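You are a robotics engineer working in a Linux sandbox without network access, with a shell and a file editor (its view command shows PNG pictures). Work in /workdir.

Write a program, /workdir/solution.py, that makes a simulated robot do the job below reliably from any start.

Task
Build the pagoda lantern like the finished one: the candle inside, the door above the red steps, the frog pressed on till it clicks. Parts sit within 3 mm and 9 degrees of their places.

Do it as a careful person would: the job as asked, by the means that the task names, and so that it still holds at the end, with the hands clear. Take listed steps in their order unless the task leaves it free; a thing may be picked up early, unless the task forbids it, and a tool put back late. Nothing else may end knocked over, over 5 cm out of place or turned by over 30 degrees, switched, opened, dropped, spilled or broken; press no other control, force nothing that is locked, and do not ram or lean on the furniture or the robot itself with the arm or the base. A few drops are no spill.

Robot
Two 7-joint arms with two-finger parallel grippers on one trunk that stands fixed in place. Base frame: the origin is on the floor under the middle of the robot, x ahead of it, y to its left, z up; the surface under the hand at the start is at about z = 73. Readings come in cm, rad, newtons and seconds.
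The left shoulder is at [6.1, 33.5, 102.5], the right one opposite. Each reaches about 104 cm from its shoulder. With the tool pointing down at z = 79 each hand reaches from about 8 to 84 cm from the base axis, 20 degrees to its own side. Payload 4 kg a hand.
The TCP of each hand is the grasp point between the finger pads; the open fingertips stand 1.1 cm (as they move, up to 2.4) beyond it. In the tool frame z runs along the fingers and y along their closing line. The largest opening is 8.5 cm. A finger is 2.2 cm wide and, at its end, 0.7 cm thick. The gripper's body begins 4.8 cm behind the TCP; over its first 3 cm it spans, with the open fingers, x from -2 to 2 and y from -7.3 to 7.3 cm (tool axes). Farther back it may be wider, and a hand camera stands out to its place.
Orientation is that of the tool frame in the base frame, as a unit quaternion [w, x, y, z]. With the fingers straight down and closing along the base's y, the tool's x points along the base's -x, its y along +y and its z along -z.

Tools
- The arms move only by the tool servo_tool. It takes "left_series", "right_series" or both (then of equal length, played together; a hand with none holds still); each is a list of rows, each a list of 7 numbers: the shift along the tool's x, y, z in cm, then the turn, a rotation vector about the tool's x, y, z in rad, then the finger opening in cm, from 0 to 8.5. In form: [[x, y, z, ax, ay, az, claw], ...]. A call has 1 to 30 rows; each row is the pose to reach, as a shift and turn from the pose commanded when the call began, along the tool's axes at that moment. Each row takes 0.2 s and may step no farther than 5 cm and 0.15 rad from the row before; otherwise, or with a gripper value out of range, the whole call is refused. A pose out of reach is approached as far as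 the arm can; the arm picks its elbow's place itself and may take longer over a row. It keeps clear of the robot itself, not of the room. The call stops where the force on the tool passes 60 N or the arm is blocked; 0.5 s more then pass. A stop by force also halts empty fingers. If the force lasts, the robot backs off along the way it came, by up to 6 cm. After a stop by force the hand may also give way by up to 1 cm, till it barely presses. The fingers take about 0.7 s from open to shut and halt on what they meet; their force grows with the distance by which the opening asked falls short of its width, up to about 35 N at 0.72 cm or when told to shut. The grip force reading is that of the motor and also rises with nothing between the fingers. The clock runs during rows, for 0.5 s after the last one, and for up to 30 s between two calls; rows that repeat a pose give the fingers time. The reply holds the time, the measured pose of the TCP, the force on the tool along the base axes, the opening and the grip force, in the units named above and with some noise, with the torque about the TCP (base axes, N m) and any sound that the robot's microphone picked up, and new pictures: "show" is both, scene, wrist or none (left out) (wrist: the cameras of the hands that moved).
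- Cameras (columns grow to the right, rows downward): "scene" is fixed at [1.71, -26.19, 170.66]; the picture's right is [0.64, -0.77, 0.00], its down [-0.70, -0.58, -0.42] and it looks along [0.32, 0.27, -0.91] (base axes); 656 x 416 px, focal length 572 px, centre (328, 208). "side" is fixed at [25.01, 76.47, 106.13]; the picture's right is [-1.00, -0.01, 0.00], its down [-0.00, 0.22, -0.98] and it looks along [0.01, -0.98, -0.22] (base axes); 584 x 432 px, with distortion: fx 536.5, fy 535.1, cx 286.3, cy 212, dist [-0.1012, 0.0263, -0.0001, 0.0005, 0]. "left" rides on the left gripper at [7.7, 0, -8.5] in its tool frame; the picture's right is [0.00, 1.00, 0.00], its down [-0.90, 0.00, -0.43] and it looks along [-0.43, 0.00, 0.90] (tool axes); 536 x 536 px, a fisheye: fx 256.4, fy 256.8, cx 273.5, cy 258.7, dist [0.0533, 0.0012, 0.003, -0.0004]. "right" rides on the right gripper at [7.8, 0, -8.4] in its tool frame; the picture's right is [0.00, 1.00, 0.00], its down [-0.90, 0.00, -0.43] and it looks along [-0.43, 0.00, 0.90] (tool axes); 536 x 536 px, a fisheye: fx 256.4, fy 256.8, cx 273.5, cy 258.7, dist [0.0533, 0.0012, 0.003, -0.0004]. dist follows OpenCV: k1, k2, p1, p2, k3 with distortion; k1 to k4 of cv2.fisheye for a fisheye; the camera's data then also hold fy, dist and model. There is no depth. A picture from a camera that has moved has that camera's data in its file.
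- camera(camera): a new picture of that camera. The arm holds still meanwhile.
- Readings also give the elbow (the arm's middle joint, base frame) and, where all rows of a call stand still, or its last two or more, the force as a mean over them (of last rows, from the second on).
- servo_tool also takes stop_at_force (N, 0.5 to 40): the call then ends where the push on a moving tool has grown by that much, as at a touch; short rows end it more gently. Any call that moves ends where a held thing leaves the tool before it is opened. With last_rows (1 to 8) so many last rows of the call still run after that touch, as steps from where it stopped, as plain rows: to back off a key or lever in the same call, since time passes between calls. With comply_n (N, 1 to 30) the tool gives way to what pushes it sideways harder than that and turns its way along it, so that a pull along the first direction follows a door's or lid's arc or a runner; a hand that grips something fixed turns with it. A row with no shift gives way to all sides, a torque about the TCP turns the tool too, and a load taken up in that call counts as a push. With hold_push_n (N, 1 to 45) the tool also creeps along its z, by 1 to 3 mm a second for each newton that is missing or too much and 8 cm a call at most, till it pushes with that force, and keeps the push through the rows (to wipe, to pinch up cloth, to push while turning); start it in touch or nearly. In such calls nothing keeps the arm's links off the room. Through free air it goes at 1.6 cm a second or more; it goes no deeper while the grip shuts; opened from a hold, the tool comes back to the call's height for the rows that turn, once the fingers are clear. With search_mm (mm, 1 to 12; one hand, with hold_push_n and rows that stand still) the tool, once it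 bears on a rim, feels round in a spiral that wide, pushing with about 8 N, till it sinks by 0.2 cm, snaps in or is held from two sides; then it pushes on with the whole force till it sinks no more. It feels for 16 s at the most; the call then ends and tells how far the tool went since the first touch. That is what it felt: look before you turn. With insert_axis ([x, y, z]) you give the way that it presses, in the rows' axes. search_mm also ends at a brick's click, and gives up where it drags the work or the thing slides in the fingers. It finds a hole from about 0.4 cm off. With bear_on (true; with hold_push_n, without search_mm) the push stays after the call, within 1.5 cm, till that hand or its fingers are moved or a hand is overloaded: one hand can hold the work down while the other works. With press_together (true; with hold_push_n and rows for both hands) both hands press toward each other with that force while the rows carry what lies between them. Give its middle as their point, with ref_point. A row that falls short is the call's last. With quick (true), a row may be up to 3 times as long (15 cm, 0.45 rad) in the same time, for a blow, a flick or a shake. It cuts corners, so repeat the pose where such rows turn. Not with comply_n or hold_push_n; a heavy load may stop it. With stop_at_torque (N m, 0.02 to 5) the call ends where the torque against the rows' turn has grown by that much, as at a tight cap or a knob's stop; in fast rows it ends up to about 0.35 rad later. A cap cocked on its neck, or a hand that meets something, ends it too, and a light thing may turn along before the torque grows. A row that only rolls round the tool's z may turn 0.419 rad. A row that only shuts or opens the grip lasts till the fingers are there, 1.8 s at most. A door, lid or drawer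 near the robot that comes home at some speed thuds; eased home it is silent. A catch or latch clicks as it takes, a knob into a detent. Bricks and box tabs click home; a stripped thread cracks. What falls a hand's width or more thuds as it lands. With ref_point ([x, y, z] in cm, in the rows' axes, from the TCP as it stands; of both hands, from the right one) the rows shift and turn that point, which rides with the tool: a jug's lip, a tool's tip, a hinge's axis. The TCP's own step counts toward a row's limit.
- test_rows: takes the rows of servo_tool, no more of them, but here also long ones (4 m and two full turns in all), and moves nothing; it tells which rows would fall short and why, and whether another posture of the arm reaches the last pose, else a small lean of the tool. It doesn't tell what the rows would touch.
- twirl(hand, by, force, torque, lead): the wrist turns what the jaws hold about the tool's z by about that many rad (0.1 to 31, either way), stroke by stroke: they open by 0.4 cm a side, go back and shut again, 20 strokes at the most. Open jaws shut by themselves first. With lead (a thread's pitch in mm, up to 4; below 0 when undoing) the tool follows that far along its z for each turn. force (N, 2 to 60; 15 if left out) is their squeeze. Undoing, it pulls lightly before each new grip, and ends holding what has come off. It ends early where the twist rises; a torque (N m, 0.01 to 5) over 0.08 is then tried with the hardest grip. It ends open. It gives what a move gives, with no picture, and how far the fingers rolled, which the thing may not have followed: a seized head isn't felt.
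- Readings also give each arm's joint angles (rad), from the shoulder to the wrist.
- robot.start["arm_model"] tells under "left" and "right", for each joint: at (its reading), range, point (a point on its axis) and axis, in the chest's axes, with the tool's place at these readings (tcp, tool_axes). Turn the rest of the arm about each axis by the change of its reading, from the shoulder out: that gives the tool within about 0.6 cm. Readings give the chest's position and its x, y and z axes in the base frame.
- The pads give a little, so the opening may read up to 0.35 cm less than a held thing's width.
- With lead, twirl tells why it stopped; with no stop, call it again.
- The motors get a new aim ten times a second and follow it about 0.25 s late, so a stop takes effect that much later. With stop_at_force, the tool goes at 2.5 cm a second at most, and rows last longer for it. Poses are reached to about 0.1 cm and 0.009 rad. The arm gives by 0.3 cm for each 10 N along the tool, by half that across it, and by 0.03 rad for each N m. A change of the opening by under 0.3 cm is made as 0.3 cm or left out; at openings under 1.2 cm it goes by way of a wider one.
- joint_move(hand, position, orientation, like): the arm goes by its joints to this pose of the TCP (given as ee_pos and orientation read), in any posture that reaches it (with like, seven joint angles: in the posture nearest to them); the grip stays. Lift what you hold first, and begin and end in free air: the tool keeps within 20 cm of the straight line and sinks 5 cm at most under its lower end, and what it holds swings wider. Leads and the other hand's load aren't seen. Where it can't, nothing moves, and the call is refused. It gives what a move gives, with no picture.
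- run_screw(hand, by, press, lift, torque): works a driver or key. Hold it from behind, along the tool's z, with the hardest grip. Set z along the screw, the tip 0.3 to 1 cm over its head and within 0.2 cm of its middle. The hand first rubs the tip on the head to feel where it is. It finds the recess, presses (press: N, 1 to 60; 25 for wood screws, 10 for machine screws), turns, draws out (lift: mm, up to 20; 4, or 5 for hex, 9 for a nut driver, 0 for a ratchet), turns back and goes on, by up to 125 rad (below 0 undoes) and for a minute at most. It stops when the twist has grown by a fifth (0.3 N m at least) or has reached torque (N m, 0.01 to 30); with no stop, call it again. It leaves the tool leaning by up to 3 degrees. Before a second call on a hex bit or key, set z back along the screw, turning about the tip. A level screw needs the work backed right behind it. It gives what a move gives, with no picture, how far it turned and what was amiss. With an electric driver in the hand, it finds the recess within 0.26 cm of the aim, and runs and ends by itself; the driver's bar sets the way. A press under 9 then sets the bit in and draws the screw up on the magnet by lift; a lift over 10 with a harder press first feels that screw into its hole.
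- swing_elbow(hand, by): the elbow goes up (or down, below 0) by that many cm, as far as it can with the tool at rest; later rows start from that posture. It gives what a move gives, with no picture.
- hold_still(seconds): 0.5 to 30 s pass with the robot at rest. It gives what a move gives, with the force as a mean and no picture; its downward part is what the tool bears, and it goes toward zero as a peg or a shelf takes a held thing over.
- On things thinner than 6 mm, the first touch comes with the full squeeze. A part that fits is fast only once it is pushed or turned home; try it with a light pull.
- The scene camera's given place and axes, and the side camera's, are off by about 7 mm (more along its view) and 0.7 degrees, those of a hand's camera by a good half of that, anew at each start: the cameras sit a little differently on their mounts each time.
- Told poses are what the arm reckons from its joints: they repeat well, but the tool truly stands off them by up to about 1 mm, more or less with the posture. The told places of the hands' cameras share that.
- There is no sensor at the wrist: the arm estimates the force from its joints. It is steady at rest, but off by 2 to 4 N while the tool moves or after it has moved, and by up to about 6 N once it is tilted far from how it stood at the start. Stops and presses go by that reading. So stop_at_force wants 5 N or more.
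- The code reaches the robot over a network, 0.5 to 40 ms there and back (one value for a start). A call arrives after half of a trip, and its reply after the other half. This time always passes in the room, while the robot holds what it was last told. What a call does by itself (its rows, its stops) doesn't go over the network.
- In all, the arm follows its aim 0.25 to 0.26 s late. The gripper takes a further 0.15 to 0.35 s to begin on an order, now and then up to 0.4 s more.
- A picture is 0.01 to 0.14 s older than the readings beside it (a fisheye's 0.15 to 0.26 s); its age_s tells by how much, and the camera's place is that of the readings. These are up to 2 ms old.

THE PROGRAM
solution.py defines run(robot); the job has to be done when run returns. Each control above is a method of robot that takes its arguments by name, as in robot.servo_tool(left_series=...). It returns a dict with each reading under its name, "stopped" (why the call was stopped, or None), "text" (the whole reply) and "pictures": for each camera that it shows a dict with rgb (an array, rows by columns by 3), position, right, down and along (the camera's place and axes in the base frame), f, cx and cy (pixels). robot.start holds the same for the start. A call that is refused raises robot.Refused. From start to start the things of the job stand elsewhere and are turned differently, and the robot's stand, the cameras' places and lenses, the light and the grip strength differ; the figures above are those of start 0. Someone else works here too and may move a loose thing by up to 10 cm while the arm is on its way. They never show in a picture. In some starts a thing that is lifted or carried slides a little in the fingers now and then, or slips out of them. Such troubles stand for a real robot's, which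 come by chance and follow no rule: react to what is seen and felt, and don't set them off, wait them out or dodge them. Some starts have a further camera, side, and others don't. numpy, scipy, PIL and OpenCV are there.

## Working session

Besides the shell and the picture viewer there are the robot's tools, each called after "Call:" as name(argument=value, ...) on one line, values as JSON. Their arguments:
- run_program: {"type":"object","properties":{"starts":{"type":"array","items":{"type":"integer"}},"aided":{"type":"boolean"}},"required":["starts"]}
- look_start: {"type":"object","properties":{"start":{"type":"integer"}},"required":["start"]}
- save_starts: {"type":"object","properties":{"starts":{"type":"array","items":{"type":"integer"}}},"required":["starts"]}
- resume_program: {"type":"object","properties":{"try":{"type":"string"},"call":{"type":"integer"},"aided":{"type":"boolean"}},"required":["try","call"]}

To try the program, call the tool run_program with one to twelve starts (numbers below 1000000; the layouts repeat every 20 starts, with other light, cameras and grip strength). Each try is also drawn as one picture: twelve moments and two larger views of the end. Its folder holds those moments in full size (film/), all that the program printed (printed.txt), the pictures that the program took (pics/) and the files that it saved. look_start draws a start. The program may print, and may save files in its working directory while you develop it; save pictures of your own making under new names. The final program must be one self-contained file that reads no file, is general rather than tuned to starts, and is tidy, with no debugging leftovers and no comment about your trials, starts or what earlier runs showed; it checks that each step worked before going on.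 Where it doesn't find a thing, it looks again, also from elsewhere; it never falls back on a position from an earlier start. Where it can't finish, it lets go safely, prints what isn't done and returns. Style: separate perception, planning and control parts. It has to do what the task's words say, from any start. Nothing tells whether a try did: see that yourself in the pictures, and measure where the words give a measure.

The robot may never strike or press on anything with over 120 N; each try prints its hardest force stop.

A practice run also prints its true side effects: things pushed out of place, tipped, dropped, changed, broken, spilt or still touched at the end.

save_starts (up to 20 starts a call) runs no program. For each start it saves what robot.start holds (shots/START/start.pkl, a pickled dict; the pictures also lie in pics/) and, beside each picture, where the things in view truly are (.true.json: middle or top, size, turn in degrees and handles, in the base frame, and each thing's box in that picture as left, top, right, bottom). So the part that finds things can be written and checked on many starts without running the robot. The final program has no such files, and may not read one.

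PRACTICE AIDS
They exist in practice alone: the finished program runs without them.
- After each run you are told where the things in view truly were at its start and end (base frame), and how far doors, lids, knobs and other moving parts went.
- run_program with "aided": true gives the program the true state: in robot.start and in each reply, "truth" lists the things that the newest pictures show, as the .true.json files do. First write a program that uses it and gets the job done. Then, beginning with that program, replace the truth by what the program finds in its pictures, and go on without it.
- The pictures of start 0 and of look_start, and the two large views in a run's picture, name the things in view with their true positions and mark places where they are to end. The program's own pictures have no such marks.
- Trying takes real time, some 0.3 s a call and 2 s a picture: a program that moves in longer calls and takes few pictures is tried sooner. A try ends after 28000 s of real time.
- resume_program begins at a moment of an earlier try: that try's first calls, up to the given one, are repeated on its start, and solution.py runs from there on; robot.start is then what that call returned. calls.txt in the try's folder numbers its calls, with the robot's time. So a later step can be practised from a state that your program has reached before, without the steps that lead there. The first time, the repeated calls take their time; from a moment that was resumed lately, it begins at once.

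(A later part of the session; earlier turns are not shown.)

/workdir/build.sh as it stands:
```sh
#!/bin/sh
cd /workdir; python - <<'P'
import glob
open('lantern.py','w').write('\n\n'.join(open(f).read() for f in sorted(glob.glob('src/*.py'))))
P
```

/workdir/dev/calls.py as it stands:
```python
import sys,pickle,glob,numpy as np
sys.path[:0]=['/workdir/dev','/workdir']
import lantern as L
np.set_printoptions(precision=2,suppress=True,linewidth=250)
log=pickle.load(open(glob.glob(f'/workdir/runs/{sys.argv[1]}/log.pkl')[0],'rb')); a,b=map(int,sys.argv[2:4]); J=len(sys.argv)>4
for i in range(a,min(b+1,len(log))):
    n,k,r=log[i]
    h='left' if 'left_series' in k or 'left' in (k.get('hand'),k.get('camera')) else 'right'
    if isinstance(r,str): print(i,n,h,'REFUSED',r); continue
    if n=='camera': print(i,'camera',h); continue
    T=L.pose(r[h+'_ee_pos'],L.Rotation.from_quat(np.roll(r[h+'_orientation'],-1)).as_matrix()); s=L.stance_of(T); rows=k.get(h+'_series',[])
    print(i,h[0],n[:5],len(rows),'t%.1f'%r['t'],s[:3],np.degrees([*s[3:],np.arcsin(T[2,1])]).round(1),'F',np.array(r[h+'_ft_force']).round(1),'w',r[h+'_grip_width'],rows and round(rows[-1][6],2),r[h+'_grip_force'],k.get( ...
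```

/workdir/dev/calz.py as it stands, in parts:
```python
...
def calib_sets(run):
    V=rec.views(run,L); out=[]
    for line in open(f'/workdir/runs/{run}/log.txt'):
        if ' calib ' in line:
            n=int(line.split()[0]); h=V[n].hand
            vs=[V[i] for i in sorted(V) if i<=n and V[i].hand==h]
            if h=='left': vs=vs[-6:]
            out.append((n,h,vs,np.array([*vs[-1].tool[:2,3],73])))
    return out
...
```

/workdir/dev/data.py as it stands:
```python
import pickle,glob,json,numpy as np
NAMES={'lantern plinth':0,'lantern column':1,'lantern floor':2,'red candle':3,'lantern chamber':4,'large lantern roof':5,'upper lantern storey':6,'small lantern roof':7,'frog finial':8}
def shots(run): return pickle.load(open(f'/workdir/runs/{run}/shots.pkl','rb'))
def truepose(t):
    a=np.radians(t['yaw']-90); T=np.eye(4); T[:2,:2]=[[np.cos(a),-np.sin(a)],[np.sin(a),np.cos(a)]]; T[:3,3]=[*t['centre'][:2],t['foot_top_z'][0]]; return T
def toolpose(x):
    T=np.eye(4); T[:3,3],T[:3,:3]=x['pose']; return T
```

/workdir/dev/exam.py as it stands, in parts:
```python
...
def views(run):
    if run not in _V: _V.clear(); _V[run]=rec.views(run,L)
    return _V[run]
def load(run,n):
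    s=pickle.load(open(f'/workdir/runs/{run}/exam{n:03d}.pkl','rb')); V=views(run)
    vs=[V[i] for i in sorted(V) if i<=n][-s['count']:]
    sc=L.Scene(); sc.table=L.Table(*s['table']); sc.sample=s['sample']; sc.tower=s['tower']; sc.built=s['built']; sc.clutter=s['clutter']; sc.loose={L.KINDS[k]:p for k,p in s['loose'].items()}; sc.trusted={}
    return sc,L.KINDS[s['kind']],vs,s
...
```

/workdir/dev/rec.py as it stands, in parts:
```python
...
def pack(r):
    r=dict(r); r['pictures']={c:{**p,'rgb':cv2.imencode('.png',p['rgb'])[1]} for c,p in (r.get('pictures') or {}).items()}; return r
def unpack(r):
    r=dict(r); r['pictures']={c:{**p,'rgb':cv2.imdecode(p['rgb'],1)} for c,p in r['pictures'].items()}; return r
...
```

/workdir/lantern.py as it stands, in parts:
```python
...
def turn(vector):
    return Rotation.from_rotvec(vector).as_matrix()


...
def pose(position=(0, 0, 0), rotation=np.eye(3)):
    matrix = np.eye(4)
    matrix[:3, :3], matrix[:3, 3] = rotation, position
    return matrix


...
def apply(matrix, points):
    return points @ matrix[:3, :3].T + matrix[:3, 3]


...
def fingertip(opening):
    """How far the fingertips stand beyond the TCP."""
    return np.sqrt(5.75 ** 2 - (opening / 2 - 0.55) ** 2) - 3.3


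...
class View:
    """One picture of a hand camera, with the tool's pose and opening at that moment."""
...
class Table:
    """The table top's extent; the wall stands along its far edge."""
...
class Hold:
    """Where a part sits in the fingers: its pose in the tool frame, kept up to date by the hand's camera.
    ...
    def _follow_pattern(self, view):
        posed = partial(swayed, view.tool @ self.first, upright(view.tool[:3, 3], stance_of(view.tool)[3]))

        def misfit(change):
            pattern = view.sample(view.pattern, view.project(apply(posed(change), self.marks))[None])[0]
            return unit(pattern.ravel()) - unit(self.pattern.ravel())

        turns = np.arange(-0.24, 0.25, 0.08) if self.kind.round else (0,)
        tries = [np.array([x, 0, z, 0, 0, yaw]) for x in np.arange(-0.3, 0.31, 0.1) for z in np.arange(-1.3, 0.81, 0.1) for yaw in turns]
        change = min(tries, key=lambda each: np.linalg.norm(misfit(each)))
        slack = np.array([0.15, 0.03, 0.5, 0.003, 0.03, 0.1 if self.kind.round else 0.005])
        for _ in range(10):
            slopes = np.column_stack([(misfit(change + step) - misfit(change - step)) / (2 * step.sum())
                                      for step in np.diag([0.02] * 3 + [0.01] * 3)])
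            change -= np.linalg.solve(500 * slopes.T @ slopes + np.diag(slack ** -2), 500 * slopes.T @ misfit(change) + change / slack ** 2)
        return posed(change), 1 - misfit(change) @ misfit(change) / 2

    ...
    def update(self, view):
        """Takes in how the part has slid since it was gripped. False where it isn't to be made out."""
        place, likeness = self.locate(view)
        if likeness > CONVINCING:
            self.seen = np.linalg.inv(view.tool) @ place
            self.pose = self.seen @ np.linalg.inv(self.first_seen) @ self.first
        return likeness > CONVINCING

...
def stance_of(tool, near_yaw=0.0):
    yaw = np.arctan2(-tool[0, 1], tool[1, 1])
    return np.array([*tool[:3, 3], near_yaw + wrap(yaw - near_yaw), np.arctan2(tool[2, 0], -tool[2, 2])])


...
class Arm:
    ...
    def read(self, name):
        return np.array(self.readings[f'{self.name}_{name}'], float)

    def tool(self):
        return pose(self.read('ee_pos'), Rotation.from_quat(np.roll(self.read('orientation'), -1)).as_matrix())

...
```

```bash
cd /workdir && cp lantern.py dev/lantern_v24.py; grep -H "calib " runs/025*/log.txt | awk '{print $NF}' | tr '\n' ' '; echo; grep -c "'left'" runs/025*/log.txt | tr '\n' ' ' | sed 's/runs\/025_start//g; s/\/log.txt//g'; echo; awk '$1>=262 && $1<=409' runs/025_start301/log.txt | cut -c1-150
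```

```text
2323 979 428 585 1339 802 2115 1100 4900 958 872 843 923 694 2064 1828 1901 1432 552 462 5268 958 2104 1163 
300:0 301:0 302:0 304:0 306:0 308:1 310:0 312:1 314:0 318:0 323:0 327:2 
264   slid True [-0.25 -0.03  0.4 ] [0.1 2.  0.2]
264   tower True [63.61 -3.77] -107.5 err [-0.09 -0.07  0.  ] 1 tilt 0
266   push 5 True gap 1.34 [-0.2 -0.5  3. ] 
267   push 6 True gap 1.34 [0.7 1.1 1.8] 
270   slid True [-0.24 -0.03  0.4 ] [ 0.1  2.4 -0.6]
270   tower True [63.61 -3.74] -107.5 err [-0.09 -0.04  0.  ] 1 tilt 0
272   push 5 True gap 1.33 [-0.4 -0.1  1.9] 
273   push 6 True gap 1.33 [0.8 1.1 2. ] 
276   slid True [-0.19 -0.04  0.39] [ 0.1  1.9 -0.4]
276   tower True [63.59 -3.74] -107.5 err [-0.11 -0.04  0.  ] 0 tilt 0
278   push 5 True gap 1.31 [-0.2  1.   2.2] 
279   push 6 True gap 1.31 [-0.5  0.4  1. ] 
281   slid True [-0.16 -0.04  0.35] [ 0.   1.9 -0.5]
281   tower True [63.6  -3.75] -107.4 err [-0.1  -0.05  0.  ] 1 tilt 0
283   push 5 True gap 0.43 [-0.5  0.1  1.2] 
284   push 6 True gap 0.44 [-1.   0.8  3. ] 
287   slid True [-0.19 -0.03  0.39] [ 0.   2.  -0.6]
287   tower True [63.65 -3.78] -107.4 err [-0.05 -0.08  0.  ] 1 tilt 0
289   push 5 True gap 1.32 [-1.3  0.2  1.3] 
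290   push 6 True gap 1.32 [-0.6 -0.7  3. ] 
293   slid True [-0.16 -0.03  0.36] [ 0.1  1.7 -0.1]
293   tower True [63.65 -3.78] -107.5 err [-0.05 -0.08  0.  ] 0 tilt 0
295   push 5 True gap 0.45 [-0.5  1.8  2.2] 
296   push 6 True gap 0.43 [-0.2  2.3  2.6] 
299   slid True [-0.17 -0.03  0.44] [ 0.1  1.4 -0.8]
299   tower True [63.56 -3.75] -107.4 err [-0.14 -0.05  0.  ] 1 tilt 0
301   push 5 True gap 1.35 [0.7 0.2 2.2] 
302   push 6 True gap 1.35 [-0.4 -0.4  1.9] 
305   slid True [-0.26 -0.02  0.58] [ 0.1  2.2 -1. ]
305   tower True [63.59 -3.75] -107.4 err [-0.11 -0.05  0.  ] 1 tilt 0
307   push 5 True gap 0.65 [-0.2  1.8  3. ] 
308   push 6 True gap 0.65 [0.5 1.4 3.3] 
311   slid True [-0.21 -0.03  0.46] [ 0.   2.3 -0.5]
311   tower True [63.56 -3.74] -107.2 err [-0.14 -0.04  0.  ] 1 tilt 0
313   push 5 True gap 1.38 [0.2 1.1 2.8] 
314   push 6 True gap 1.37 [-0.5  0.4  1.1] 
317   slid True [-0.21 -0.01  0.47] [0.1 2.3 0.1]
317   tower True [63.58 -3.72] -107.2 err [-0.12 -0.02  0.  ] 1 tilt 0
320   push 5 True gap 1.41 [ 0.3 -0.1  1.3] 
321   push 6 True gap 1.41 [-0.5 -0.6  1.6] 
322 Setback: the frog does not go onto its seat
325   push 5 True gap -24.03 [-0.7  1.3  0. ] 
326   push 6 True gap -24.05 [0.6 0.8 2.3] 
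337 survey 3 built 8 missing [] tipped []
349 EXAMINE frog 4 True err [-0.03 -0.08 -0.  ] 12 tilt 0
353   refine frog True err [ 0.01 -0.02 -0.  ] 12 tilt 0
353   face frog True err [ 0.01 -0.02 -0.  ] 0 tilt 0
356   refine frog True err [-0.04 -0.13 -0.  ] 0 tilt 0
356   face frog True err [-0.04 -0.13 -0.  ] 0 tilt 0
356 plan frog ('right', '', array([-18.,  -8.]), array([6., 0.]), 5.16, 0) 
358   refine frog True err [-0.03 -0.17 -0.  ] 0 tilt 0
358   face frog True err [-0.03 -0.17 -0.  ] -1 tilt 0
364   hold moved [ 0.09 -0.06 -0.  ] [-0. -0. -0.] bias [-0.  0.  0.]
366   slid True [-0.01  0.05 -0.07] [-0.  -0.   0.4]
366   tower True [63.64 -3.75] -106.8 err [-0.06 -0.05  0.  ] 1 tilt 0
370   slid True [-0.    0.05 -0.08] [-0.3 -0.   0.4]
370   tower True [63.64 -3.77] -107.7 err [-0.06 -0.07  0.  ] 0 tilt 0
372   push 5 True gap -0.02 [-1.3 -0.5  0.3] 
373   push 6 True gap -0.03 [-0.5 -1.6  1.9] 
376   tower True [63.72 -3.73] -107.4 err [ 0.02 -0.03  0.  ] 1 tilt 0
376   top True err [ 0.02 -0.13 -0.1 ] 1 tilt 0
376 The frog is in place.
380   joint_move [ 1.16  0.36  0.83  1.35 -0.26  1.55 -2.07] [ 1.01  0.35  0.68  1.06 -0.22  1.8  -2.13]
384   over frog right [-180.   -8.]
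385   tower True [63.65 -3.64] -107.3 err [-0.05  0.06  0.  ] 1 tilt 0
385   top True err [-0.05 -0.04 -0.1 ] 1 tilt 0
390   push 6 True gap 1.41 [-0.5  0.9  3.2] 
391   push 7 True gap 1.37 [-0.7  1.7  2.7] 
392   push None False gap 0.22 [-1.1  1.1  5.7] 
393   push None False gap 0.42 [-1.3  1.3  8.2] 
394   push None False gap 0.64 [-0.7  0.6 11.1] 
395   push None False gap 0.86 [-1.8 -0.3 13.4] 
396   push None False gap 1.12 [-2.3 -1.8 17.7] 
397   push None False gap 1.35 [-2.2 -1.3 19.9] 
398   push None False gap 1.60 [-2.1 -1.6 21.2] 
399   push None False gap 1.85 [-1.2 -2.5 25.6] 
400   push None False gap 2.08 [-1.2 -2.9 27.6] 
401   push None False gap 2.33 [-1.8 -2.9 33.1] 
402   push None False gap 2.56 [-1.3 -2.9 34.8] 
403   push None False gap 2.80 [-1.5 -2.1 38.1] 
404   heard snap
404   push None False gap 3.04 [-0.9 -2.3 40.5] snap
408   tower True [63.78 -3.6 ] -107.2 err [0.08 0.1  0.  ] 1 tilt 0
408   top True err [-0.02 -0.1   0.  ] -1 tilt 0
408 The frog has clicked.
409 The lantern is finished.
```

```bash
cd /workdir && awk '$1>=183 && $1<=222' runs/025_start308/log.txt | cut -c1-170; echo; awk '$1>=122 && $1<=235' runs/025_start327/log.txt | grep -v "push\|tower\|top" | cut -c1-170
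```

```text
183   push 6 True gap -0.03 [-2.   2.8  0.9] 
186   tower True [64.5   2.96] -104.1 err [-0.   -0.04  0.  ] 0 tilt 0
186   top True err [-0.   -0.04  0.  ] 0 tilt 0
186 The storey is in place.
186 plan small roof ('right', '', array([ 17., -16.]), array([-31.,  -0.]), 4.6, 0) 
188   refine small roof True err [-0.07 -0.04 -0.  ] 0 tilt 0
194   hold moved [0.01 0.02 0.  ] [ 0.  0. -0.] bias [-0.05 -0.01  0.08]
195 Setback: stopped in row 5 (right hand): the held thing left the tool; the commanded pose is now the measured one
204 survey 3 built 7 missing [] tipped []
218 EXAMINE small roof 4 True err [-0.12 -0.01  0.  ] 1 tilt 0
218 plan small roof ('right', '', array([387., -16.]), array([-41.,  -0.]), 4.6, 0) 
222   refine small roof True err [-0.07 -0.03  0.  ] 0 tilt 0

124   door True
124 The chamber is in place.
124 plan large roof ('right', '', array([-6., -8.]), array([-35.,  -0.]), 5.8, 0) 
126   refine large roof True err [-0.08 -0.04  0.  ] 0 tilt 0
132   hold moved [-0.03  0.06  0.  ] [ 0.  -0.  -0.1] bias [-0.   -0.    0.07]
141 survey 3 built 5 missing [] tipped []
152 EXAMINE large roof 4 True err [-0.04 -0.04 -0.  ] 0 tilt 0
152 plan large roof ('right', '', array([354.,  -8.]), array([-35.,   0.]), 5.8, 0) 
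156   refine large roof True err [-0.02 -0.04 -0.  ] 0 tilt 0
162   hold moved [0.07 0.04 0.  ] [ 0.  -0.  -0.1] bias [0.   0.01 0.09]
164   slid True [-0.01  0.04 -0.01] [ 0.2  0.  -0.1]
167   slid True [-0.01  0.02 -0.01] [ 0.2  0.  -0.1]
172 The large roof is in place.
172 plan storey ('left', '', array([301.,  -8.]), array([17., -0.]), 5.0, 0) 
177   refine storey True err [-0.01  0.1   0.  ] 0 tilt 0
183   hold moved [ 0.05 -0.02 -0.  ] [-0. -0. -0.] bias [ 0.   -0.08 -0.07]
194 survey 3 built 6 missing [] tipped []
210 EXAMINE storey 4 True cerr [ 0.09  0.07 -0.05] tilt 90 true 90 z 74.6
210 plan storey ('left', 'reform', array([-115.,  -20.]), array([ 0., 80.]), 4.5, 10) 
212   joint_move [ 0.07  0.41 -0.85  1.3   0.31  1.56 -0.69] [ 0.28  0.36 -0.55  1.03  0.19  1.79 -0.56]
215   refine storey True cerr [-0.01  0.17 -0.05] tilt 89 true 90 z 74.6
215 Moving the storey to an open spot.
```

```bash
cd /workdir && awk '$1>=236 && $1<=264' runs/025_start301/log.txt | cut -c1-150; cd dev; python calls.py 025_start301 250 268 | cut -c1-170; grep -h "snap" ../runs/02[245]*/log.txt | grep push | awk '{print $(NF-1)}' | tr -d ']' | tr '\n' ' '
```

```text
236   slid True [ 0.02 -0.01 -0.06] [-0.   0.1  0.1]
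236   tower True [63.73 -3.77] -107.4 err [ 0.03 -0.07  0.  ] 1 tilt 0
239   push 5 True gap -0.06 [-0.5  0.4  1.3] 
240   push 6 True gap -0.06 [-0.5  0.4  1.7] 
243   tower True [63.68 -3.73] -107.4 err [-0.02 -0.03  0.  ] 1 tilt 0
243   top True err [-0.02 -0.13  0.  ] 0 tilt 0
243 The small roof is in place.
245   refine frog True err [-0.08  0.03  0.  ] -175 tilt 0
245   face frog True err [-0.08  0.03  0.  ] 5 tilt 0
250   refine frog True err [-0.2  -0.15 -0.  ] 5 tilt 0
250   face frog True err [-0.2  -0.15 -0.  ] 0 tilt 0
250 plan frog ('right', '', array([175.,   8.]), array([77., -0.]), 5.16, 0) 
252   refine frog True err [-0.09 -0.07 -0.  ] 0 tilt 0
252   face frog True err [-0.09 -0.07 -0.  ] 1 tilt 0
258   hold moved [-0.11  0.02 -0.  ] [ 0.  0. -0.] bias [0. 0. 0.]
261   slid True [-0.24 -0.04  0.38] [ 0.1  1.9 -0.3]
261   tower True [63.59 -3.76] -107.3 err [-0.11 -0.06  0.  ] 1 tilt 0
264   slid True [-0.25 -0.03  0.4 ] [0.1 2.  0.2]
264   tower True [63.61 -3.77] -107.5 err [-0.09 -0.07  0.  ] 1 tilt 0
250 camera right
251 r servo 7 t409.8 [41.22 23.03 81.83] [175.3   8.   -0.2] F [-1.  -0.3  0.7] w 5.12 5.16 0.1    
252 camera right
253 r servo 2 t411.0 [41.44 23.   80.75] [176.2   7.7   0.1] F [-0.7  0.2  1.9] w 5.12 5.16 0.0    
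254 camera right
255 r servo 5 t413.9 [41.43 23.   75.76] [176.2   8.   -0.2] F [-1.1  0.2  1.5] w 5.12 5.16 0.1 6   
256 r servo 2 t414.9 [41.4  23.03 75.77] [176.2   8.   -0.2] F [-0.1 -0.1  0.9] w 5.12 5.16 0.0    
257 r servo 1 t416.8 [41.33 23.06 75.79] [176.2   8.   -0.2] F [0.3 0.8 1.3] w 3.4 2.56 21.1    
258 camera right
259 r servo 20 t421.6 [ 60.78  -0.52 102.84] [-117.2    8.     0.1] F [ 1.3  0.4 -0.5] w 3.4 2.56 21.4    
260 r servo 5 t423.1 [ 63.62  -4.1  104.38] [-107.7    8.1   -0. ] F [-1.5 -1.5 -0.2] w 3.4 2.56 21.7    
261 camera right
262 r servo 2 t424.4 [ 63.55  -4.24 103.48] [-106.9    6.3    0.2] F [-0.4 -0.2  1.4] w 3.4 2.56 21.0    
263 r servo 3 t425.9 [ 63.43  -4.31 101.43] [-106.9    6.2    0.2] F [0.3 0.2 0.2] w 3.4 2.56 21.0 6   
264 camera right
265 r servo 2 t427.2 [ 63.59  -4.28 101.42] [-107.7    6.     0.1] F [0.8 0.3 0.7] w 3.4 2.56 21.1    
266 r servo 11 t428.6 [ 63.63  -4.25 101.25] [-107.7    6.     0.1] F [-0.2 -0.5  3. ] w 3.4 2.56 21.0 5 stopped in row 4 (right hand): the force on the tool changed by a
267 r servo 10 t429.9 [ 63.61  -4.27 101.24] [-107.7    6.3    0.3] F [0.7 1.1 1.8] w 3.4 2.56 21.7 6 stopped in row 4 (right hand): the force on the tool changed by as m
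268 r servo 2 t430.8 [ 63.57  -4.22 101.42] [-107.7    5.6   -0.5] F [-0.2  0.8  1.7] w 3.4 2.56 21.0    
20.4 34.9 15.4 15.3 16.2 24.8 16.5 17.7 17.6 17.3 17.8 22.5 16.7 16.3 40.5 17.2 17.6 18.3 30.7 15.8 51.6 16.4 16.5 17.5 14.9 
```

```bash
cd /workdir/dev && grep -H "snap" ../runs/02[245]*/log.txt | grep push | awk '$(NF-1)+0>24{print $1}' ; for r in $(grep -H "snap" ../runs/02[245]*/log.txt | grep push | awk -F: '{print $1}'); do echo "$(basename $(dirname $r)) $(grep 'over frog' $r | tail -1 | cut -c5-) | $(grep snap $r | grep push | tail -1 | cut -c22-)"; done; python - <<'P'
import sys; sys.path[:0]=['/workdir','/workdir/dev']
import lantern as L, rec, numpy as np, cv2
V=rec.views('025_start301',L)
ims=[cv2.resize(V[i].rgb[215:375,195:355],None,fx=3,fy=3,interpolation=cv2.INTER_CUBIC) for i in (258,261,264)]
cv2.imwrite('/workdir/pics/m.png',np.hstack(ims)[...,::-1])
from data import truepose
for i in (258,261,264,270):
    t=V[i].truth.get('frog finial'); print(i,t and (np.linalg.inv(V[i].tool)@np.r_[t['centre'],1]).round(2),t and (t['tilt'],t.get('turn')))
P
```

```text
../runs/022_start225/log.txt:248
../runs/022_start233/log.txt:244
../runs/025_start301/log.txt:404
../runs/025_start308/log.txt:299
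../runs/025_start312/log.txt:256
022_start223   over frog right [-90.   0.] |  gap 1.11 [-1.2 -1.8 20.4] snap
022_start225   over frog right [-180.   -8.] |  gap 2.79 [-0.2 -3.6 34.9] snap
022_start227   over frog right [-90.   0.] |  gap 1.11 [ 0.   0.9 15.4] snap
022_start229   over frog right [90.  0.] |  gap 1.09 [-1.7  0.6 15.3] snap
022_start231   over frog right [0. 0.] |  gap 1.05 [-1.  -1.  16.2] snap
022_start233   over frog right [0. 0.] |  gap 1.78 [ 1.3 -0.7 24.8] snap
022_start235   over frog right [90.  0.] |  gap 1.05 [ 0.1 -0.1 16.5] snap
022_start236   over frog right [ 90. -16.] |  gap 1.36 [-0.1 -0.9 17.7] snap
022_start237   over frog right [0. 0.] |  gap 1.06 [-3.  -1.3 17.6] snap
022_start239   over frog right [90.  0.] |  gap 1.11 [-1.   0.3 17.3] snap
024_start240   over frog right [-180.    0.] |  gap 1.07 [-0.9  0.1 17.8] snap
024_start246   over frog right [-180.    0.] |  gap 1.30 [-1.8 -0.9 22.5] snap
024_start250   over frog right [90. -8.] |  gap 1.11 [-2.5 -0.9 16.7] snap
025_start300   over frog right [-180.    0.] |  gap 0.80 [-0.3  0.6 16.3] snap
025_start301   over frog right [-180.   -8.] |  gap 3.04 [-0.9 -2.3 40.5] snap
025_start302   over frog right [0. 0.] |  gap 1.09 [-0.4 -1.4 17.2] snap
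025_start304   over frog right [90.  0.] |  gap 1.10 [ 3.  -1.8 17.6] snap
025_start306   over frog right [-180.    0.] |  gap 1.11 [-0.2 -2.5 18.3] snap
025_start308   over frog right [-180.  -16.] |  gap 2.81 [-0.2 -1.7 30.7] snap
025_start310   over frog right [90. -8.] |  gap 1.15 [-0.3  0.8 15.8] snap
025_start312   over frog right [-180.    0.] |  gap 3.24 [-2.  -0.5 51.6] snap
025_start314   over frog right [90.  0.] |  gap 1.10 [ 2.2  0.3 16.4] snap
025_start318   over frog right [0. 0.] |  gap 0.83 [ 0.6 -1.3 16.5] snap
025_start323   over frog right [-90.   0.] |  gap 0.87 [ 1.9  0.  17.5] snap
025_start327   over frog right [-90.   0.] |  gap 1.11 [-1.7  0.9 14.9] snap
258 [ 0.21 -0.15  1.22  1.  ] (0, None)
261 [ 0.25 -0.05  1.21  1.  ] (0, None)
264 [ 0.29 -0.08  1.18  1.  ] (2, None)
270 [ 0.2  -0.06  1.13  1.  ] (2, None)
```

View /workdir/pics/m.png

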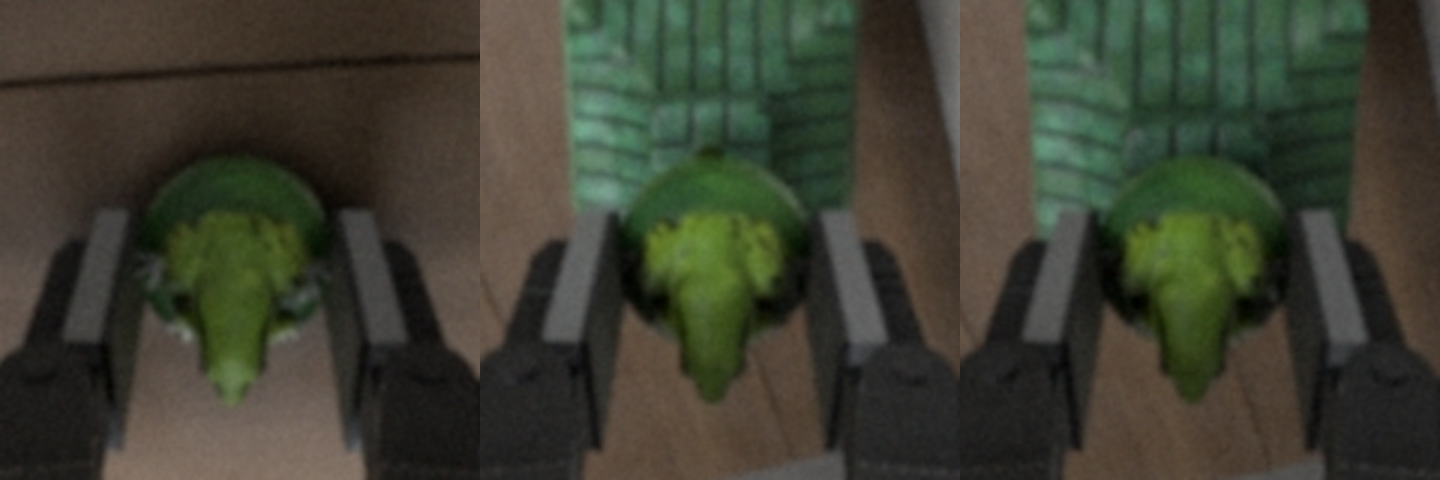

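```bash
cd /workdir/dev && python - <<'P'
import sys,glob,pickle,re; sys.path[:0]=['/workdir','/workdir/dev']
import lantern as L, numpy as np
from data import truepose
np.set_printoptions(precision=2,suppress=True,linewidth=200)
for d in sorted(glob.glob('/workdir/runs/02[245]_*')):
    txt=open(d+'/log.txt').read().splitlines()
    s=[l for l in txt if 'snap' in l and 'push' in l]
    if not s: continue
    n=int(s[-1].split()[0]); log=pickle.load(open(d+'/log.pkl','rb'))
    i=n
    while not log[i][1].get('stop_at_force'): i-=1
    j=i
    while log[j][0]!='camera': j-=1
    fr=[t for t in log[j][2]['truth'] if t['name']=='frog finial']
    if not fr: continue
    F=truepose(fr[0]); out=[]
    for k in (i,n):
        r=log[k][2]; T=L.pose(r['right_ee_pos'],L.Rotation.from_quat(np.roll(r['right_orientation'],-1)).as_matrix())
        rel=np.linalg.inv(F)@T; out.append(L.apply(rel,np.array([0,0,L.fingertip(0)])))
    print(d[-12:],np.degrees(L.stance_of(rel)[3:]).round(),'tip at touch',out[0],'at snap',out[1],'F',np.array(r['right_ft_force'])@F[:3,:3],'tq',np.array(r['right_torque'])@F[:3,:3])
P
cat holdtest.py | head -50
```

```text
022_start223 [-89.  -0.] tip at touch [-0.02  0.01  3.14] at snap [-0.1  -0.06  3.  ] F [ 2.    0.82 20.4 ] tq [ 0.01 -0.11  0.07]
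022_start225 [-177.   -8.] tip at touch [-0.06 -0.12  3.37] at snap [-0.06  0.07  3.16] F [ 3.21 -1.65 34.9 ] tq [-0.09 -0.23  0.17]
022_start227 [-90.   0.] tip at touch [-0.04 -0.03  3.15] at snap [-0.08  0.    3.01] F [-0.68 -0.59 15.4 ] tq [ 0.35 -0.32 -0.01]
022_start229 [89.  0.] tip at touch [ 0.02 -0.06  3.21] at snap [ 0.09 -0.03  3.05] F [-1.49  1.02 15.3 ] tq [-0.08 -0.13 -0.02]
022_start231 [2. 0.] tip at touch [-0.02 -0.08  3.13] at snap [-0.   -0.11  2.93] F [ 1.34 -0.44 16.2 ] tq [-0.08 -0.09 -0.07]
022_start233 [ 1. -0.] tip at touch [0.09 0.   3.15] at snap [ 0.15 -0.15  2.93] F [-0.68 -1.31 24.8 ] tq [ 0.37 -0.27  0.08]
022_start235 [90. -0.] tip at touch [0.03 0.11 3.21] at snap [0.13 0.06 3.01] F [ 0.06 -0.13 16.5 ] tq [ 0.04  0.01 -0.02]
022_start236 [ 91. -17.] tip at touch [0.16 0.02 3.16] at snap [0.17 0.06 3.03] F [ 0.89 -0.16 17.7 ] tq [ 0.16 -0.11  0.17]
022_start237 [-0. -0.] tip at touch [0.08 0.1  3.19] at snap [ 0.11 -0.04  3.  ] F [ 1.51  2.9  17.6 ] tq [-0.08 -0.16  0.  ]
022_start239 [89. -0.] tip at touch [-0.13 -0.03  3.08] at snap [-0.18  0.02  2.94] F [-0.12 -1.04 17.3 ] tq [-0.32 -0.1   0.11]
024_start240 [179.   1.] tip at touch [-0.02 -0.02  3.18] at snap [ 0.05 -0.11  3.  ] F [-0.23  0.88 17.8 ] tq [-0.21  0.05 -0.03]
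024_start246 [-179.    0.] tip at touch [0.14 0.21 3.17] at snap [0.13 0.27 2.97] F [ 0.51 -1.95 22.5 ] tq [-0.05 -0.4  -0.05]
024_start250 [90. -8.] tip at touch [-0.08 -0.02  3.12] at snap [-0.11 -0.02  2.98] F [ 2.   -1.75 16.7 ] tq [ 0.02 -0.01  0.34]
025_start300 [-180.    1.] tip at touch [0.27 0.04 3.22] at snap [ 0.33 -0.05  3.02] F [ 0.45  0.5  16.3 ] tq [ 0.03 -0.24  0.35]
025_start301 [-179.   -9.] tip at touch [ 0.08 -0.01  3.27] at snap [-0.04  0.13  3.07] F [ 2.47 -0.15 40.5 ] tq [-0.   -0.35 -0.01]
025_start302 [-0.  1.] tip at touch [-0.06  0.25  3.16] at snap [-0.09  0.25  3.  ] F [ 1.38  0.48 17.2 ] tq [-0.01 -0.18 -0.01]
025_start304 [87. -0.] tip at touch [-0.11 -0.06  3.14] at snap [-0.14 -0.    2.99] F [ 2.05  2.83 17.6 ] tq [-0.49  0.03 -0.04]
025_start306 [180.   0.] tip at touch [-0.09  0.03  3.19] at snap [-0.1   0.07  3.05] F [ 2.38 -0.8  18.3 ] tq [-0.12  0.3   0.03]
025_start308 [-179.  -17.] tip at touch [-0.13  0.    3.48] at snap [-0.24  0.08  3.3 ] F [ 1.69  0.25 30.7 ] tq [-0.2  -0.18  0.15]
025_start310 [92. -8.] tip at touch [-0.12  0.03  2.96] at snap [-0.18  0.09  2.86] F [-0.52 -0.68 15.8 ] tq [ 0.15 -0.06  0.14]
025_start312 [-180.   -1.] tip at touch [-0.05  0.14  3.23] at snap [ 0.05 -0.19  2.97] F [ 1.9   0.81 51.6 ] tq [ 0.03 -0.45  0.13]
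025_start314 [91.  0.] tip at touch [-0.02  0.19  3.12] at snap [0.09 0.18 2.97] F [ 1.86 -1.22 16.4 ] tq [0.43 0.31 0.17]
025_start318 [-0.  0.] tip at touch [-0.06  0.06  3.19] at snap [-0.05  0.05  3.02] F [ 1.12  0.9  16.5 ] tq [-0.2  -0.36  0.17]
025_start323 [-89.  -0.] tip at touch [-0.11  0.04  3.12] at snap [-0.14  0.04  2.99] F [-1.58  1.06 17.5 ] tq [-0.15 -0.35 -0.01]
025_start327 [-91.   0.] tip at touch [0.03 0.07 3.16] at snap [0.   0.08 3.02] F [ 0.4  -1.88 14.9 ] tq [0.5  0.03 0.16]
import sys; sys.path[:0]=['/workdir/dev','/workdir']
import lantern as L, rec, pickle, numpy as np, re, time
from data import *
TN={i:n for n,i in NAMES.items()}
tab=L.Table(np.array([10.,-50]),np.array([85.,70]))
def six(P): return '%s %s'%(P[:3,3],np.degrees(L.turn_vector(P)).round(1))
for run in sys.argv[1:]:
    V=rec.views(run,L); print(run)
    for line in open(f'runs/{run}/log.txt'):
        w=line.split()
        if len(w)<3: continue
        if w[1]=='plan': kind=[k for k in L.KINDS if ' '.join(w[2:]).startswith(k.name)][0]; name=TN[L.KINDS.index(kind)]
        if w[1]=='hold':
            v=V[int(w[0])]; T0=truepose(v.truth[name]); h=L.Hold(kind,T0,v,tab); t0=np.linalg.inv(v.tool)@T0; out='%-10s y %.2f'%(kind.name,h.first[1,3])
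        if w[1]=='slid':
            v=V[int(w[0])]; t=time.time(); ok=h.update(v); F=L.upright(v.tool[:3,3],L.stance_of(v.tool)[3]); d=np.linalg.inv(F)@v.tool@h.pose@np.linalg.inv(v.tool@h.first)@F
            T=truepose(v.truth[name]); e=F[:3,:3].T@(T-v.tool@t0)[:3,3]
            print(out,w[0],'%.2f'%h.likeness,six(d),'true',e,round(np.degrees(L.wrap(L.yaw_of(T)-L.yaw_of(v.tool@t0)))),v.truth[name]['tilt'],'%.1fs'%(time.time()-t))
```

```bash
cd /workdir/dev && cat > holdtest.py <<'P'
import sys,glob,pickle,os; sys.path[:0]=['/workdir/dev','/workdir']
import numpy as np
from data import *
TN={i:n for n,i in NAMES.items()}
def collect(pattern,out):
    import lantern as L, rec
    cases=[]
    for d in sorted(glob.glob('/workdir/runs/'+pattern)):
        run=os.path.basename(d)
        if not os.path.exists(d+'/log.pkl'): continue
        try: V=rec.views(run,L)
        except Exception as e: print(run,e); continue
        cur=None
        for line in open(d+'/log.txt'):
            w=line.split()
            if len(w)<3 or not w[0].isdigit(): continue
            if w[1]=='plan': ki=[i for i,k in enumerate(L.KINDS) if ' '.join(w[2:]).startswith(k.name)][0]
            def item(n):
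                v=V[n]; t=v.truth.get(TN[ki])
                return t and dict(n=n,pic=rec.pack({'pictures':{'c':v.picture}}),tool=v.tool,opening=v.opening,true=t,err=pickle.load(open(d+'/mounts.pkl','rb'))[v.hand])
            if w[1]=='hold':
                it=item(int(w[0])); cur=it and dict(run=run,kind=ki,views=[it])
                if cur: cases.append(cur)
            if w[1]=='slid' and cur and len(cur['views'])<3 and (it:=item(int(w[0]))): cur['views'].append(it)
    pickle.dump([c for c in cases if len(c['views'])>1],open(out,'wb')); print(len(cases))
def view(L,it):
    import rec
    return L.View(rec.unpack(it['pic'])['pictures']['c'],it['err'],it['tool'],it['opening'])
def test(c):
    import lantern as L
    tab=L.Table(np.array([10.,-50]),np.array([85.,70])); kind=L.KINDS[c['kind']]; it=c['views'][0]; v=view(L,it); T0=truepose(it['true'])
    h=L.Hold(kind,kind.width,T0,v,tab); c0=np.linalg.inv(v.tool)@np.r_[it['true']['centre'],1]; mid=L.apply(np.linalg.inv(T0),np.array(it['true']['centre'])); out=[]
    for it in c['views'][1:]:
        v=view(L,it); like=h.locate(v)[1]; ok=h.update(v); F=L.turn(L.UP*L.stance_of(v.tool)[3])
        est=F.T@(L.apply(v.tool@h.pose,mid)-L.apply(v.tool@h.first,mid)); true=F.T@(np.array(it['true']['centre'])-(v.tool@c0)[:3])
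        out.append((c['run'],it['n'],kind.name,like,est,true,it['true']['tilt']))
    return out
if __name__=='__main__':
    if sys.argv[1]=='collect': collect(sys.argv[2],'/workdir/dev/holds.pkl')
    else:
        from multiprocessing import Pool
        cases=[c for c in pickle.load(open('/workdir/dev/holds.pkl','rb')) if str(c['kind']) in sys.argv[1]]
        rows=sum(Pool(2).map(test,cases),[]); pickle.dump(rows,open('/workdir/dev/holdrows.pkl','wb'))
        np.set_printoptions(precision=2,suppress=True)
        for name in dict.fromkeys(r[2] for r in rows):
            R=[r for r in rows if r[2]==name]; e=np.array([r[4]-r[5] for r in R])
            print('%-10s n %d rms'%(name,len(R)),np.sqrt((e**2).mean(0)),'max',np.abs(e).max(0),'min like %.2f'%min(r[3] for r in R))
        for r in rows:
            if np.abs(r[4]-r[5])[[0,2]].max()>0.2 or r[3]<0.4: print('BAD',r[0],r[1],r[2],'%.2f'%r[3],'est',r[4],'true',r[5],r[6])
P
OMP_NUM_THREADS=1 python holdtest.py collect '02[0-5]_*' && OMP_NUM_THREADS=1 OPENBLAS_NUM_THREADS=1 timeout 550 python holdtest.py 12345678
```

```text
475
column     n 102 rms [0.25 0.06 0.27] max [2.33 0.16 1.89] min like 0.12
floor      n 96 rms [0.06 0.06 0.04] max [0.18 0.15 0.11] min like 0.61
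candle     n 94 rms [0.06 0.04 0.05] max [0.19 0.12 0.18] min like 0.96
chamber    n 92 rms [0.08 0.1  0.06] max [0.2  0.28 0.14] min like 0.68
large roof n 90 rms [0.05 0.05 0.04] max [0.14 0.11 0.1 ] min like 0.83
storey     n 86 rms [0.06 0.05 0.11] max [0.2  0.12 0.79] min like 0.82
small roof n 80 rms [0.06 0.06 0.05] max [0.13 0.14 0.12] min like 0.60
frog       n 76 rms [0.1  0.11 0.13] max [0.21 0.28 0.32] min like 0.52
BAD 020_start203 226 storey 0.95 est [-0.09 -0.01 -0.21] true [-0.03 -0.02 -0.42] 1
BAD 021_start203 369 frog 0.61 est [-0.16 -0.07  0.29] true [-0.02 -0.18  0.09] 0
BAD 021_start203 372 frog 0.62 est [-0.18 -0.06  0.33] true [-0.09 -0.15  0.06] 1
BAD 021_start204 83 column 0.12 est [0. 0. 0.] true [-2.33 -0.12 -1.85] 0
BAD 021_start207 329 frog 0.66 est [ 0.08 -0.04 -0.16] true [-0.04  0.24  0.08] 1
BAD 022_start231 155 storey 0.95 est [-0.05 -0.   -0.74] true [0.04 0.05 0.06] 0
BAD 022_start231 208 frog 0.74 est [ 0.05 -0.01 -0.16] true [-0.07 -0.    0.05] 0
BAD 022_start235 218 frog 0.83 est [ 0.1  -0.01 -0.15] true [-0.11  0.1   0.07] 0
BAD 022_start237 211 frog 0.62 est [ 0.16  0.01 -0.22] true [ 0.12 -0.06  0.01] 0
BAD 022_start237 214 frog 0.63 est [ 0.13  0.01 -0.19] true [ 0.09 -0.09  0.1 ] 1
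BAD 023_start245 37 column 0.15 est [0. 0. 0.] true [-0.83  0.08 -1.89] 1
BAD 025_start301 261 frog 0.68 est [-0.17 -0.04  0.33] true [-0.03  0.1   0.02] 0
BAD 025_start301 264 frog 0.67 est [-0.18 -0.04  0.33] true [-0.07  0.07  0.06] 2
BAD 025_start304 257 frog 0.71 est [ 0.1  -0.02 -0.17] true [0.01 0.1  0.1 ] 1
```

```bash
cd /workdir/dev && python - <<'P'
import sys,pickle; sys.path[:0]=['/workdir/dev','/workdir']
import numpy as np, lantern as L
np.set_printoptions(precision=2,suppress=True)
rows=pickle.load(open('holdrows.pkl','rb')); cases=pickle.load(open('holds.pkl','rb'))
pit={(c['run'],c['views'][1]['n']):np.degrees(L.stance_of(c['views'][1]['tool'])[4]) for c in cases}
S=[r for r in rows if (r[0],r[1]) in pit and np.linalg.norm(r[5][[0,2]])>0.28]
for r in sorted(S,key=lambda r:(r[2],pit[r[0],r[1]])): print(r[0][-12:],r[1],'%-10s'%r[2],'pitch %3d'%round(pit[r[0],r[1]]),'true',r[5],'est',r[4],'tilt',r[6],'%.2f'%r[3])
print(len(S),len(pit))
P
grep -n "^15[0-9]\|^16[0-5]" ../runs/022_start231/log.txt | cut -c1-120
```

```text
025_start310 92 candle     pitch   0 true [-0.15  0.06 -0.38] est [-0.03  0.   -0.44] tilt 0 0.97
025_start310 117 chamber    pitch   0 true [-0.21 -0.27 -0.4 ] est [-0.01  0.01 -0.39] tilt 1 0.93
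023_start252 245 chamber    pitch   0 true [-0.06 -0.17 -0.29] est [-0.03  0.01 -0.23] tilt 0 0.85
024_start254 265 chamber    pitch   0 true [-0.09 -0.03 -0.67] est [-0.   -0.   -0.61] tilt 0 0.94
025_start327 113 chamber    pitch   0 true [-0.01 -0.02 -0.66] est [-0.01  0.   -0.61] tilt 1 0.97
023_start254 215 chamber    pitch   0 true [-0.05  0.01 -0.4 ] est [-0.01 -0.   -0.36] tilt 1 0.96
021_start201 292 chamber    pitch   0 true [-0.15  0.01 -0.5 ] est [-0.01  0.01 -0.37] tilt 1 0.84
025_start308 120 chamber    pitch   8 true [-0.07  0.04 -0.73] est [-0.01 -0.   -0.66] tilt 0 0.88
025_start301 58 column     pitch   0 true [ 0.1  -0.02 -0.41] est [ 0.03 -0.01 -0.38] tilt 1 0.90
021_start204 83 column     pitch   0 true [-2.33 -0.12 -1.85] est [0. 0. 0.] tilt 0 0.12
021_start203 37 column     pitch   0 true [ 0.09 -0.02 -0.54] est [ 0.02 -0.   -0.45] tilt 1 0.91
023_start245 37 column     pitch   0 true [-0.83  0.08 -1.89] est [0. 0. 0.] tilt 1 0.15
022_start236 45 column     pitch   8 true [ 0.15 -0.06 -1.74] est [ 0.15 -0.01 -1.76] tilt 0 0.89
023_start250 83 floor      pitch   0 true [ 0.08 -0.   -0.29] est [-0.04 -0.01 -0.29] tilt 0 0.91
021_start208 507 frog       pitch -16 true [-0.29 -0.02  0.42] est [-0.22  0.    0.33] tilt 1 0.93
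022_start225 128 large roof pitch  -8 true [-0.1  -0.06 -0.72] est [-0.04  0.02 -0.73] tilt 1 0.87
023_start240 248 large roof pitch   0 true [-0.01 -0.1  -0.57] est [-0.01  0.01 -0.62] tilt 0 0.91
025_start301 190 large roof pitch   0 true [-0.04  0.04 -0.47] est [ 0.    0.   -0.54] tilt 0 0.90
023_start245 395 small roof pitch   0 true [ 0.05 -0.04 -0.62] est [ 0.01 -0.01 -0.61] tilt 0 0.70
020_start203 223 storey     pitch   0 true [ 0.02 -0.   -0.4 ] est [-0.07 -0.01 -0.22] tilt 0 0.96
021_start204 358 storey     pitch   0 true [-0.02 -0.07 -0.33] est [-0.02  0.   -0.25] tilt 1 0.98
023_start240 271 storey     pitch   0 true [-0.78  0.05 -1.85] est [-0.58  0.02 -1.98] tilt 0 0.99
22 360
71:152   hold moved [ 0.07 -0.05 -0.  ] [-0.   0.  -0.1] bias [ 0.17 -0.01 -0.13]
72:155   slid True [-0.06 -0.   -0.74] [ 0.   0.4 -0. ]
73:155   tower True [58.05 -3.18] -115.1 err [0.05 0.02 0.  ] 1 tilt 0
74:159   slid True [ 0.02 -0.   -0.04] [-0.  -0.1 -0. ]
75:159   tower True [57.96 -3.08] -115.1 err [-0.04  0.12  0.  ] 1 tilt 0
76:161   push 5 True gap 0.04 [-1.   1.5  2.8] 
77:162   push 6 True gap 0.04 [-1.3  1.7  3.2] 
78:165   tower True [58.1  -3.12] -115.1 err [0.1  0.08 0.  ] 1 tilt 0
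79:165   top True err [0.   0.08 0.  ] 0 tilt 0
80:165 The storey is in place.
81:165 plan small roof ('right', 'reform', array([24.,  0.]), array([41., -0.]), 4.6, 0) 
```

```bash
cd /workdir && export OMP_NUM_THREADS=1 OPENBLAS_NUM_THREADS=1; for s in 0.07 0.04 0.025; do ./build.sh; sed -i "s/slack = np.array(\[0.15, 0.03, 0.5, 0.003, 0.03, 0.1 if/slack = np.array([$s, 0.03, 0.5, 0.003, 0.03, 0.1 if/" lantern.py; echo "== $s"; (cd dev; python holdtest.py 128); done; ./build.sh
```

```text
== 0.07
column     n 102 rms [0.25 0.06 0.27] max [2.33 0.16 1.89] min like 0.11
floor      n 96 rms [0.06 0.06 0.04] max [0.18 0.15 0.1 ] min like 0.61
frog       n 76 rms [0.09 0.11 0.1 ] max [0.2  0.28 0.26] min like 0.52
BAD 021_start203 372 frog 0.61 est [-0.14 -0.06  0.26] true [-0.09 -0.15  0.06] 1
BAD 021_start204 83 column 0.11 est [0. 0. 0.] true [-2.33 -0.12 -1.85] 0
BAD 022_start237 214 frog 0.63 est [ 0.09  0.01 -0.13] true [ 0.09 -0.09  0.1 ] 1
BAD 023_start245 37 column 0.15 est [0. 0. 0.] true [-0.83  0.08 -1.89] 1
BAD 025_start301 261 frog 0.68 est [-0.14 -0.04  0.28] true [-0.03  0.1   0.02] 0
BAD 025_start301 264 frog 0.67 est [-0.16 -0.04  0.3 ] true [-0.07  0.07  0.06] 2
BAD 025_start304 257 frog 0.71 est [ 0.06 -0.01 -0.11] true [0.01 0.1  0.1 ] 1
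== 0.04
column     n 102 rms [0.25 0.06 0.27] max [2.33 0.16 1.89] min like 0.11
floor      n 96 rms [0.06 0.06 0.04] max [0.18 0.15 0.09] min like 0.61
frog       n 76 rms [0.09 0.11 0.08] max [0.2  0.28 0.24] min like 0.52
BAD 021_start204 83 column 0.11 est [0. 0. 0.] true [-2.33 -0.12 -1.85] 0
BAD 021_start208 507 frog 0.92 est [-0.09  0.01  0.22] true [-0.29 -0.02  0.42] 1
BAD 021_start208 510 frog 0.90 est [-0.09  0.01  0.22] true [-0.28 -0.07  0.45] 1
BAD 023_start245 37 column 0.15 est [0. 0. 0.] true [-0.83  0.08 -1.89] 1
== 0.025
column     n 102 rms [0.25 0.06 0.27] max [2.33 0.16 1.89] min like 0.11
floor      n 96 rms [0.06 0.06 0.04] max [0.18 0.15 0.09] min like 0.61
frog       n 76 rms [0.09 0.11 0.08] max [0.23 0.28 0.27] min like 0.52
BAD 021_start204 83 column 0.11 est [0. 0. 0.] true [-2.33 -0.12 -1.85] 0
BAD 021_start208 507 frog 0.91 est [-0.06  0.01  0.19] true [-0.29 -0.02  0.42] 1
BAD 021_start208 510 frog 0.90 est [-0.06  0.01  0.18] true [-0.28 -0.07  0.45] 1
BAD 023_start245 37 column 0.15 est [0. 0. 0.] true [-0.83  0.08 -1.89] 1
```

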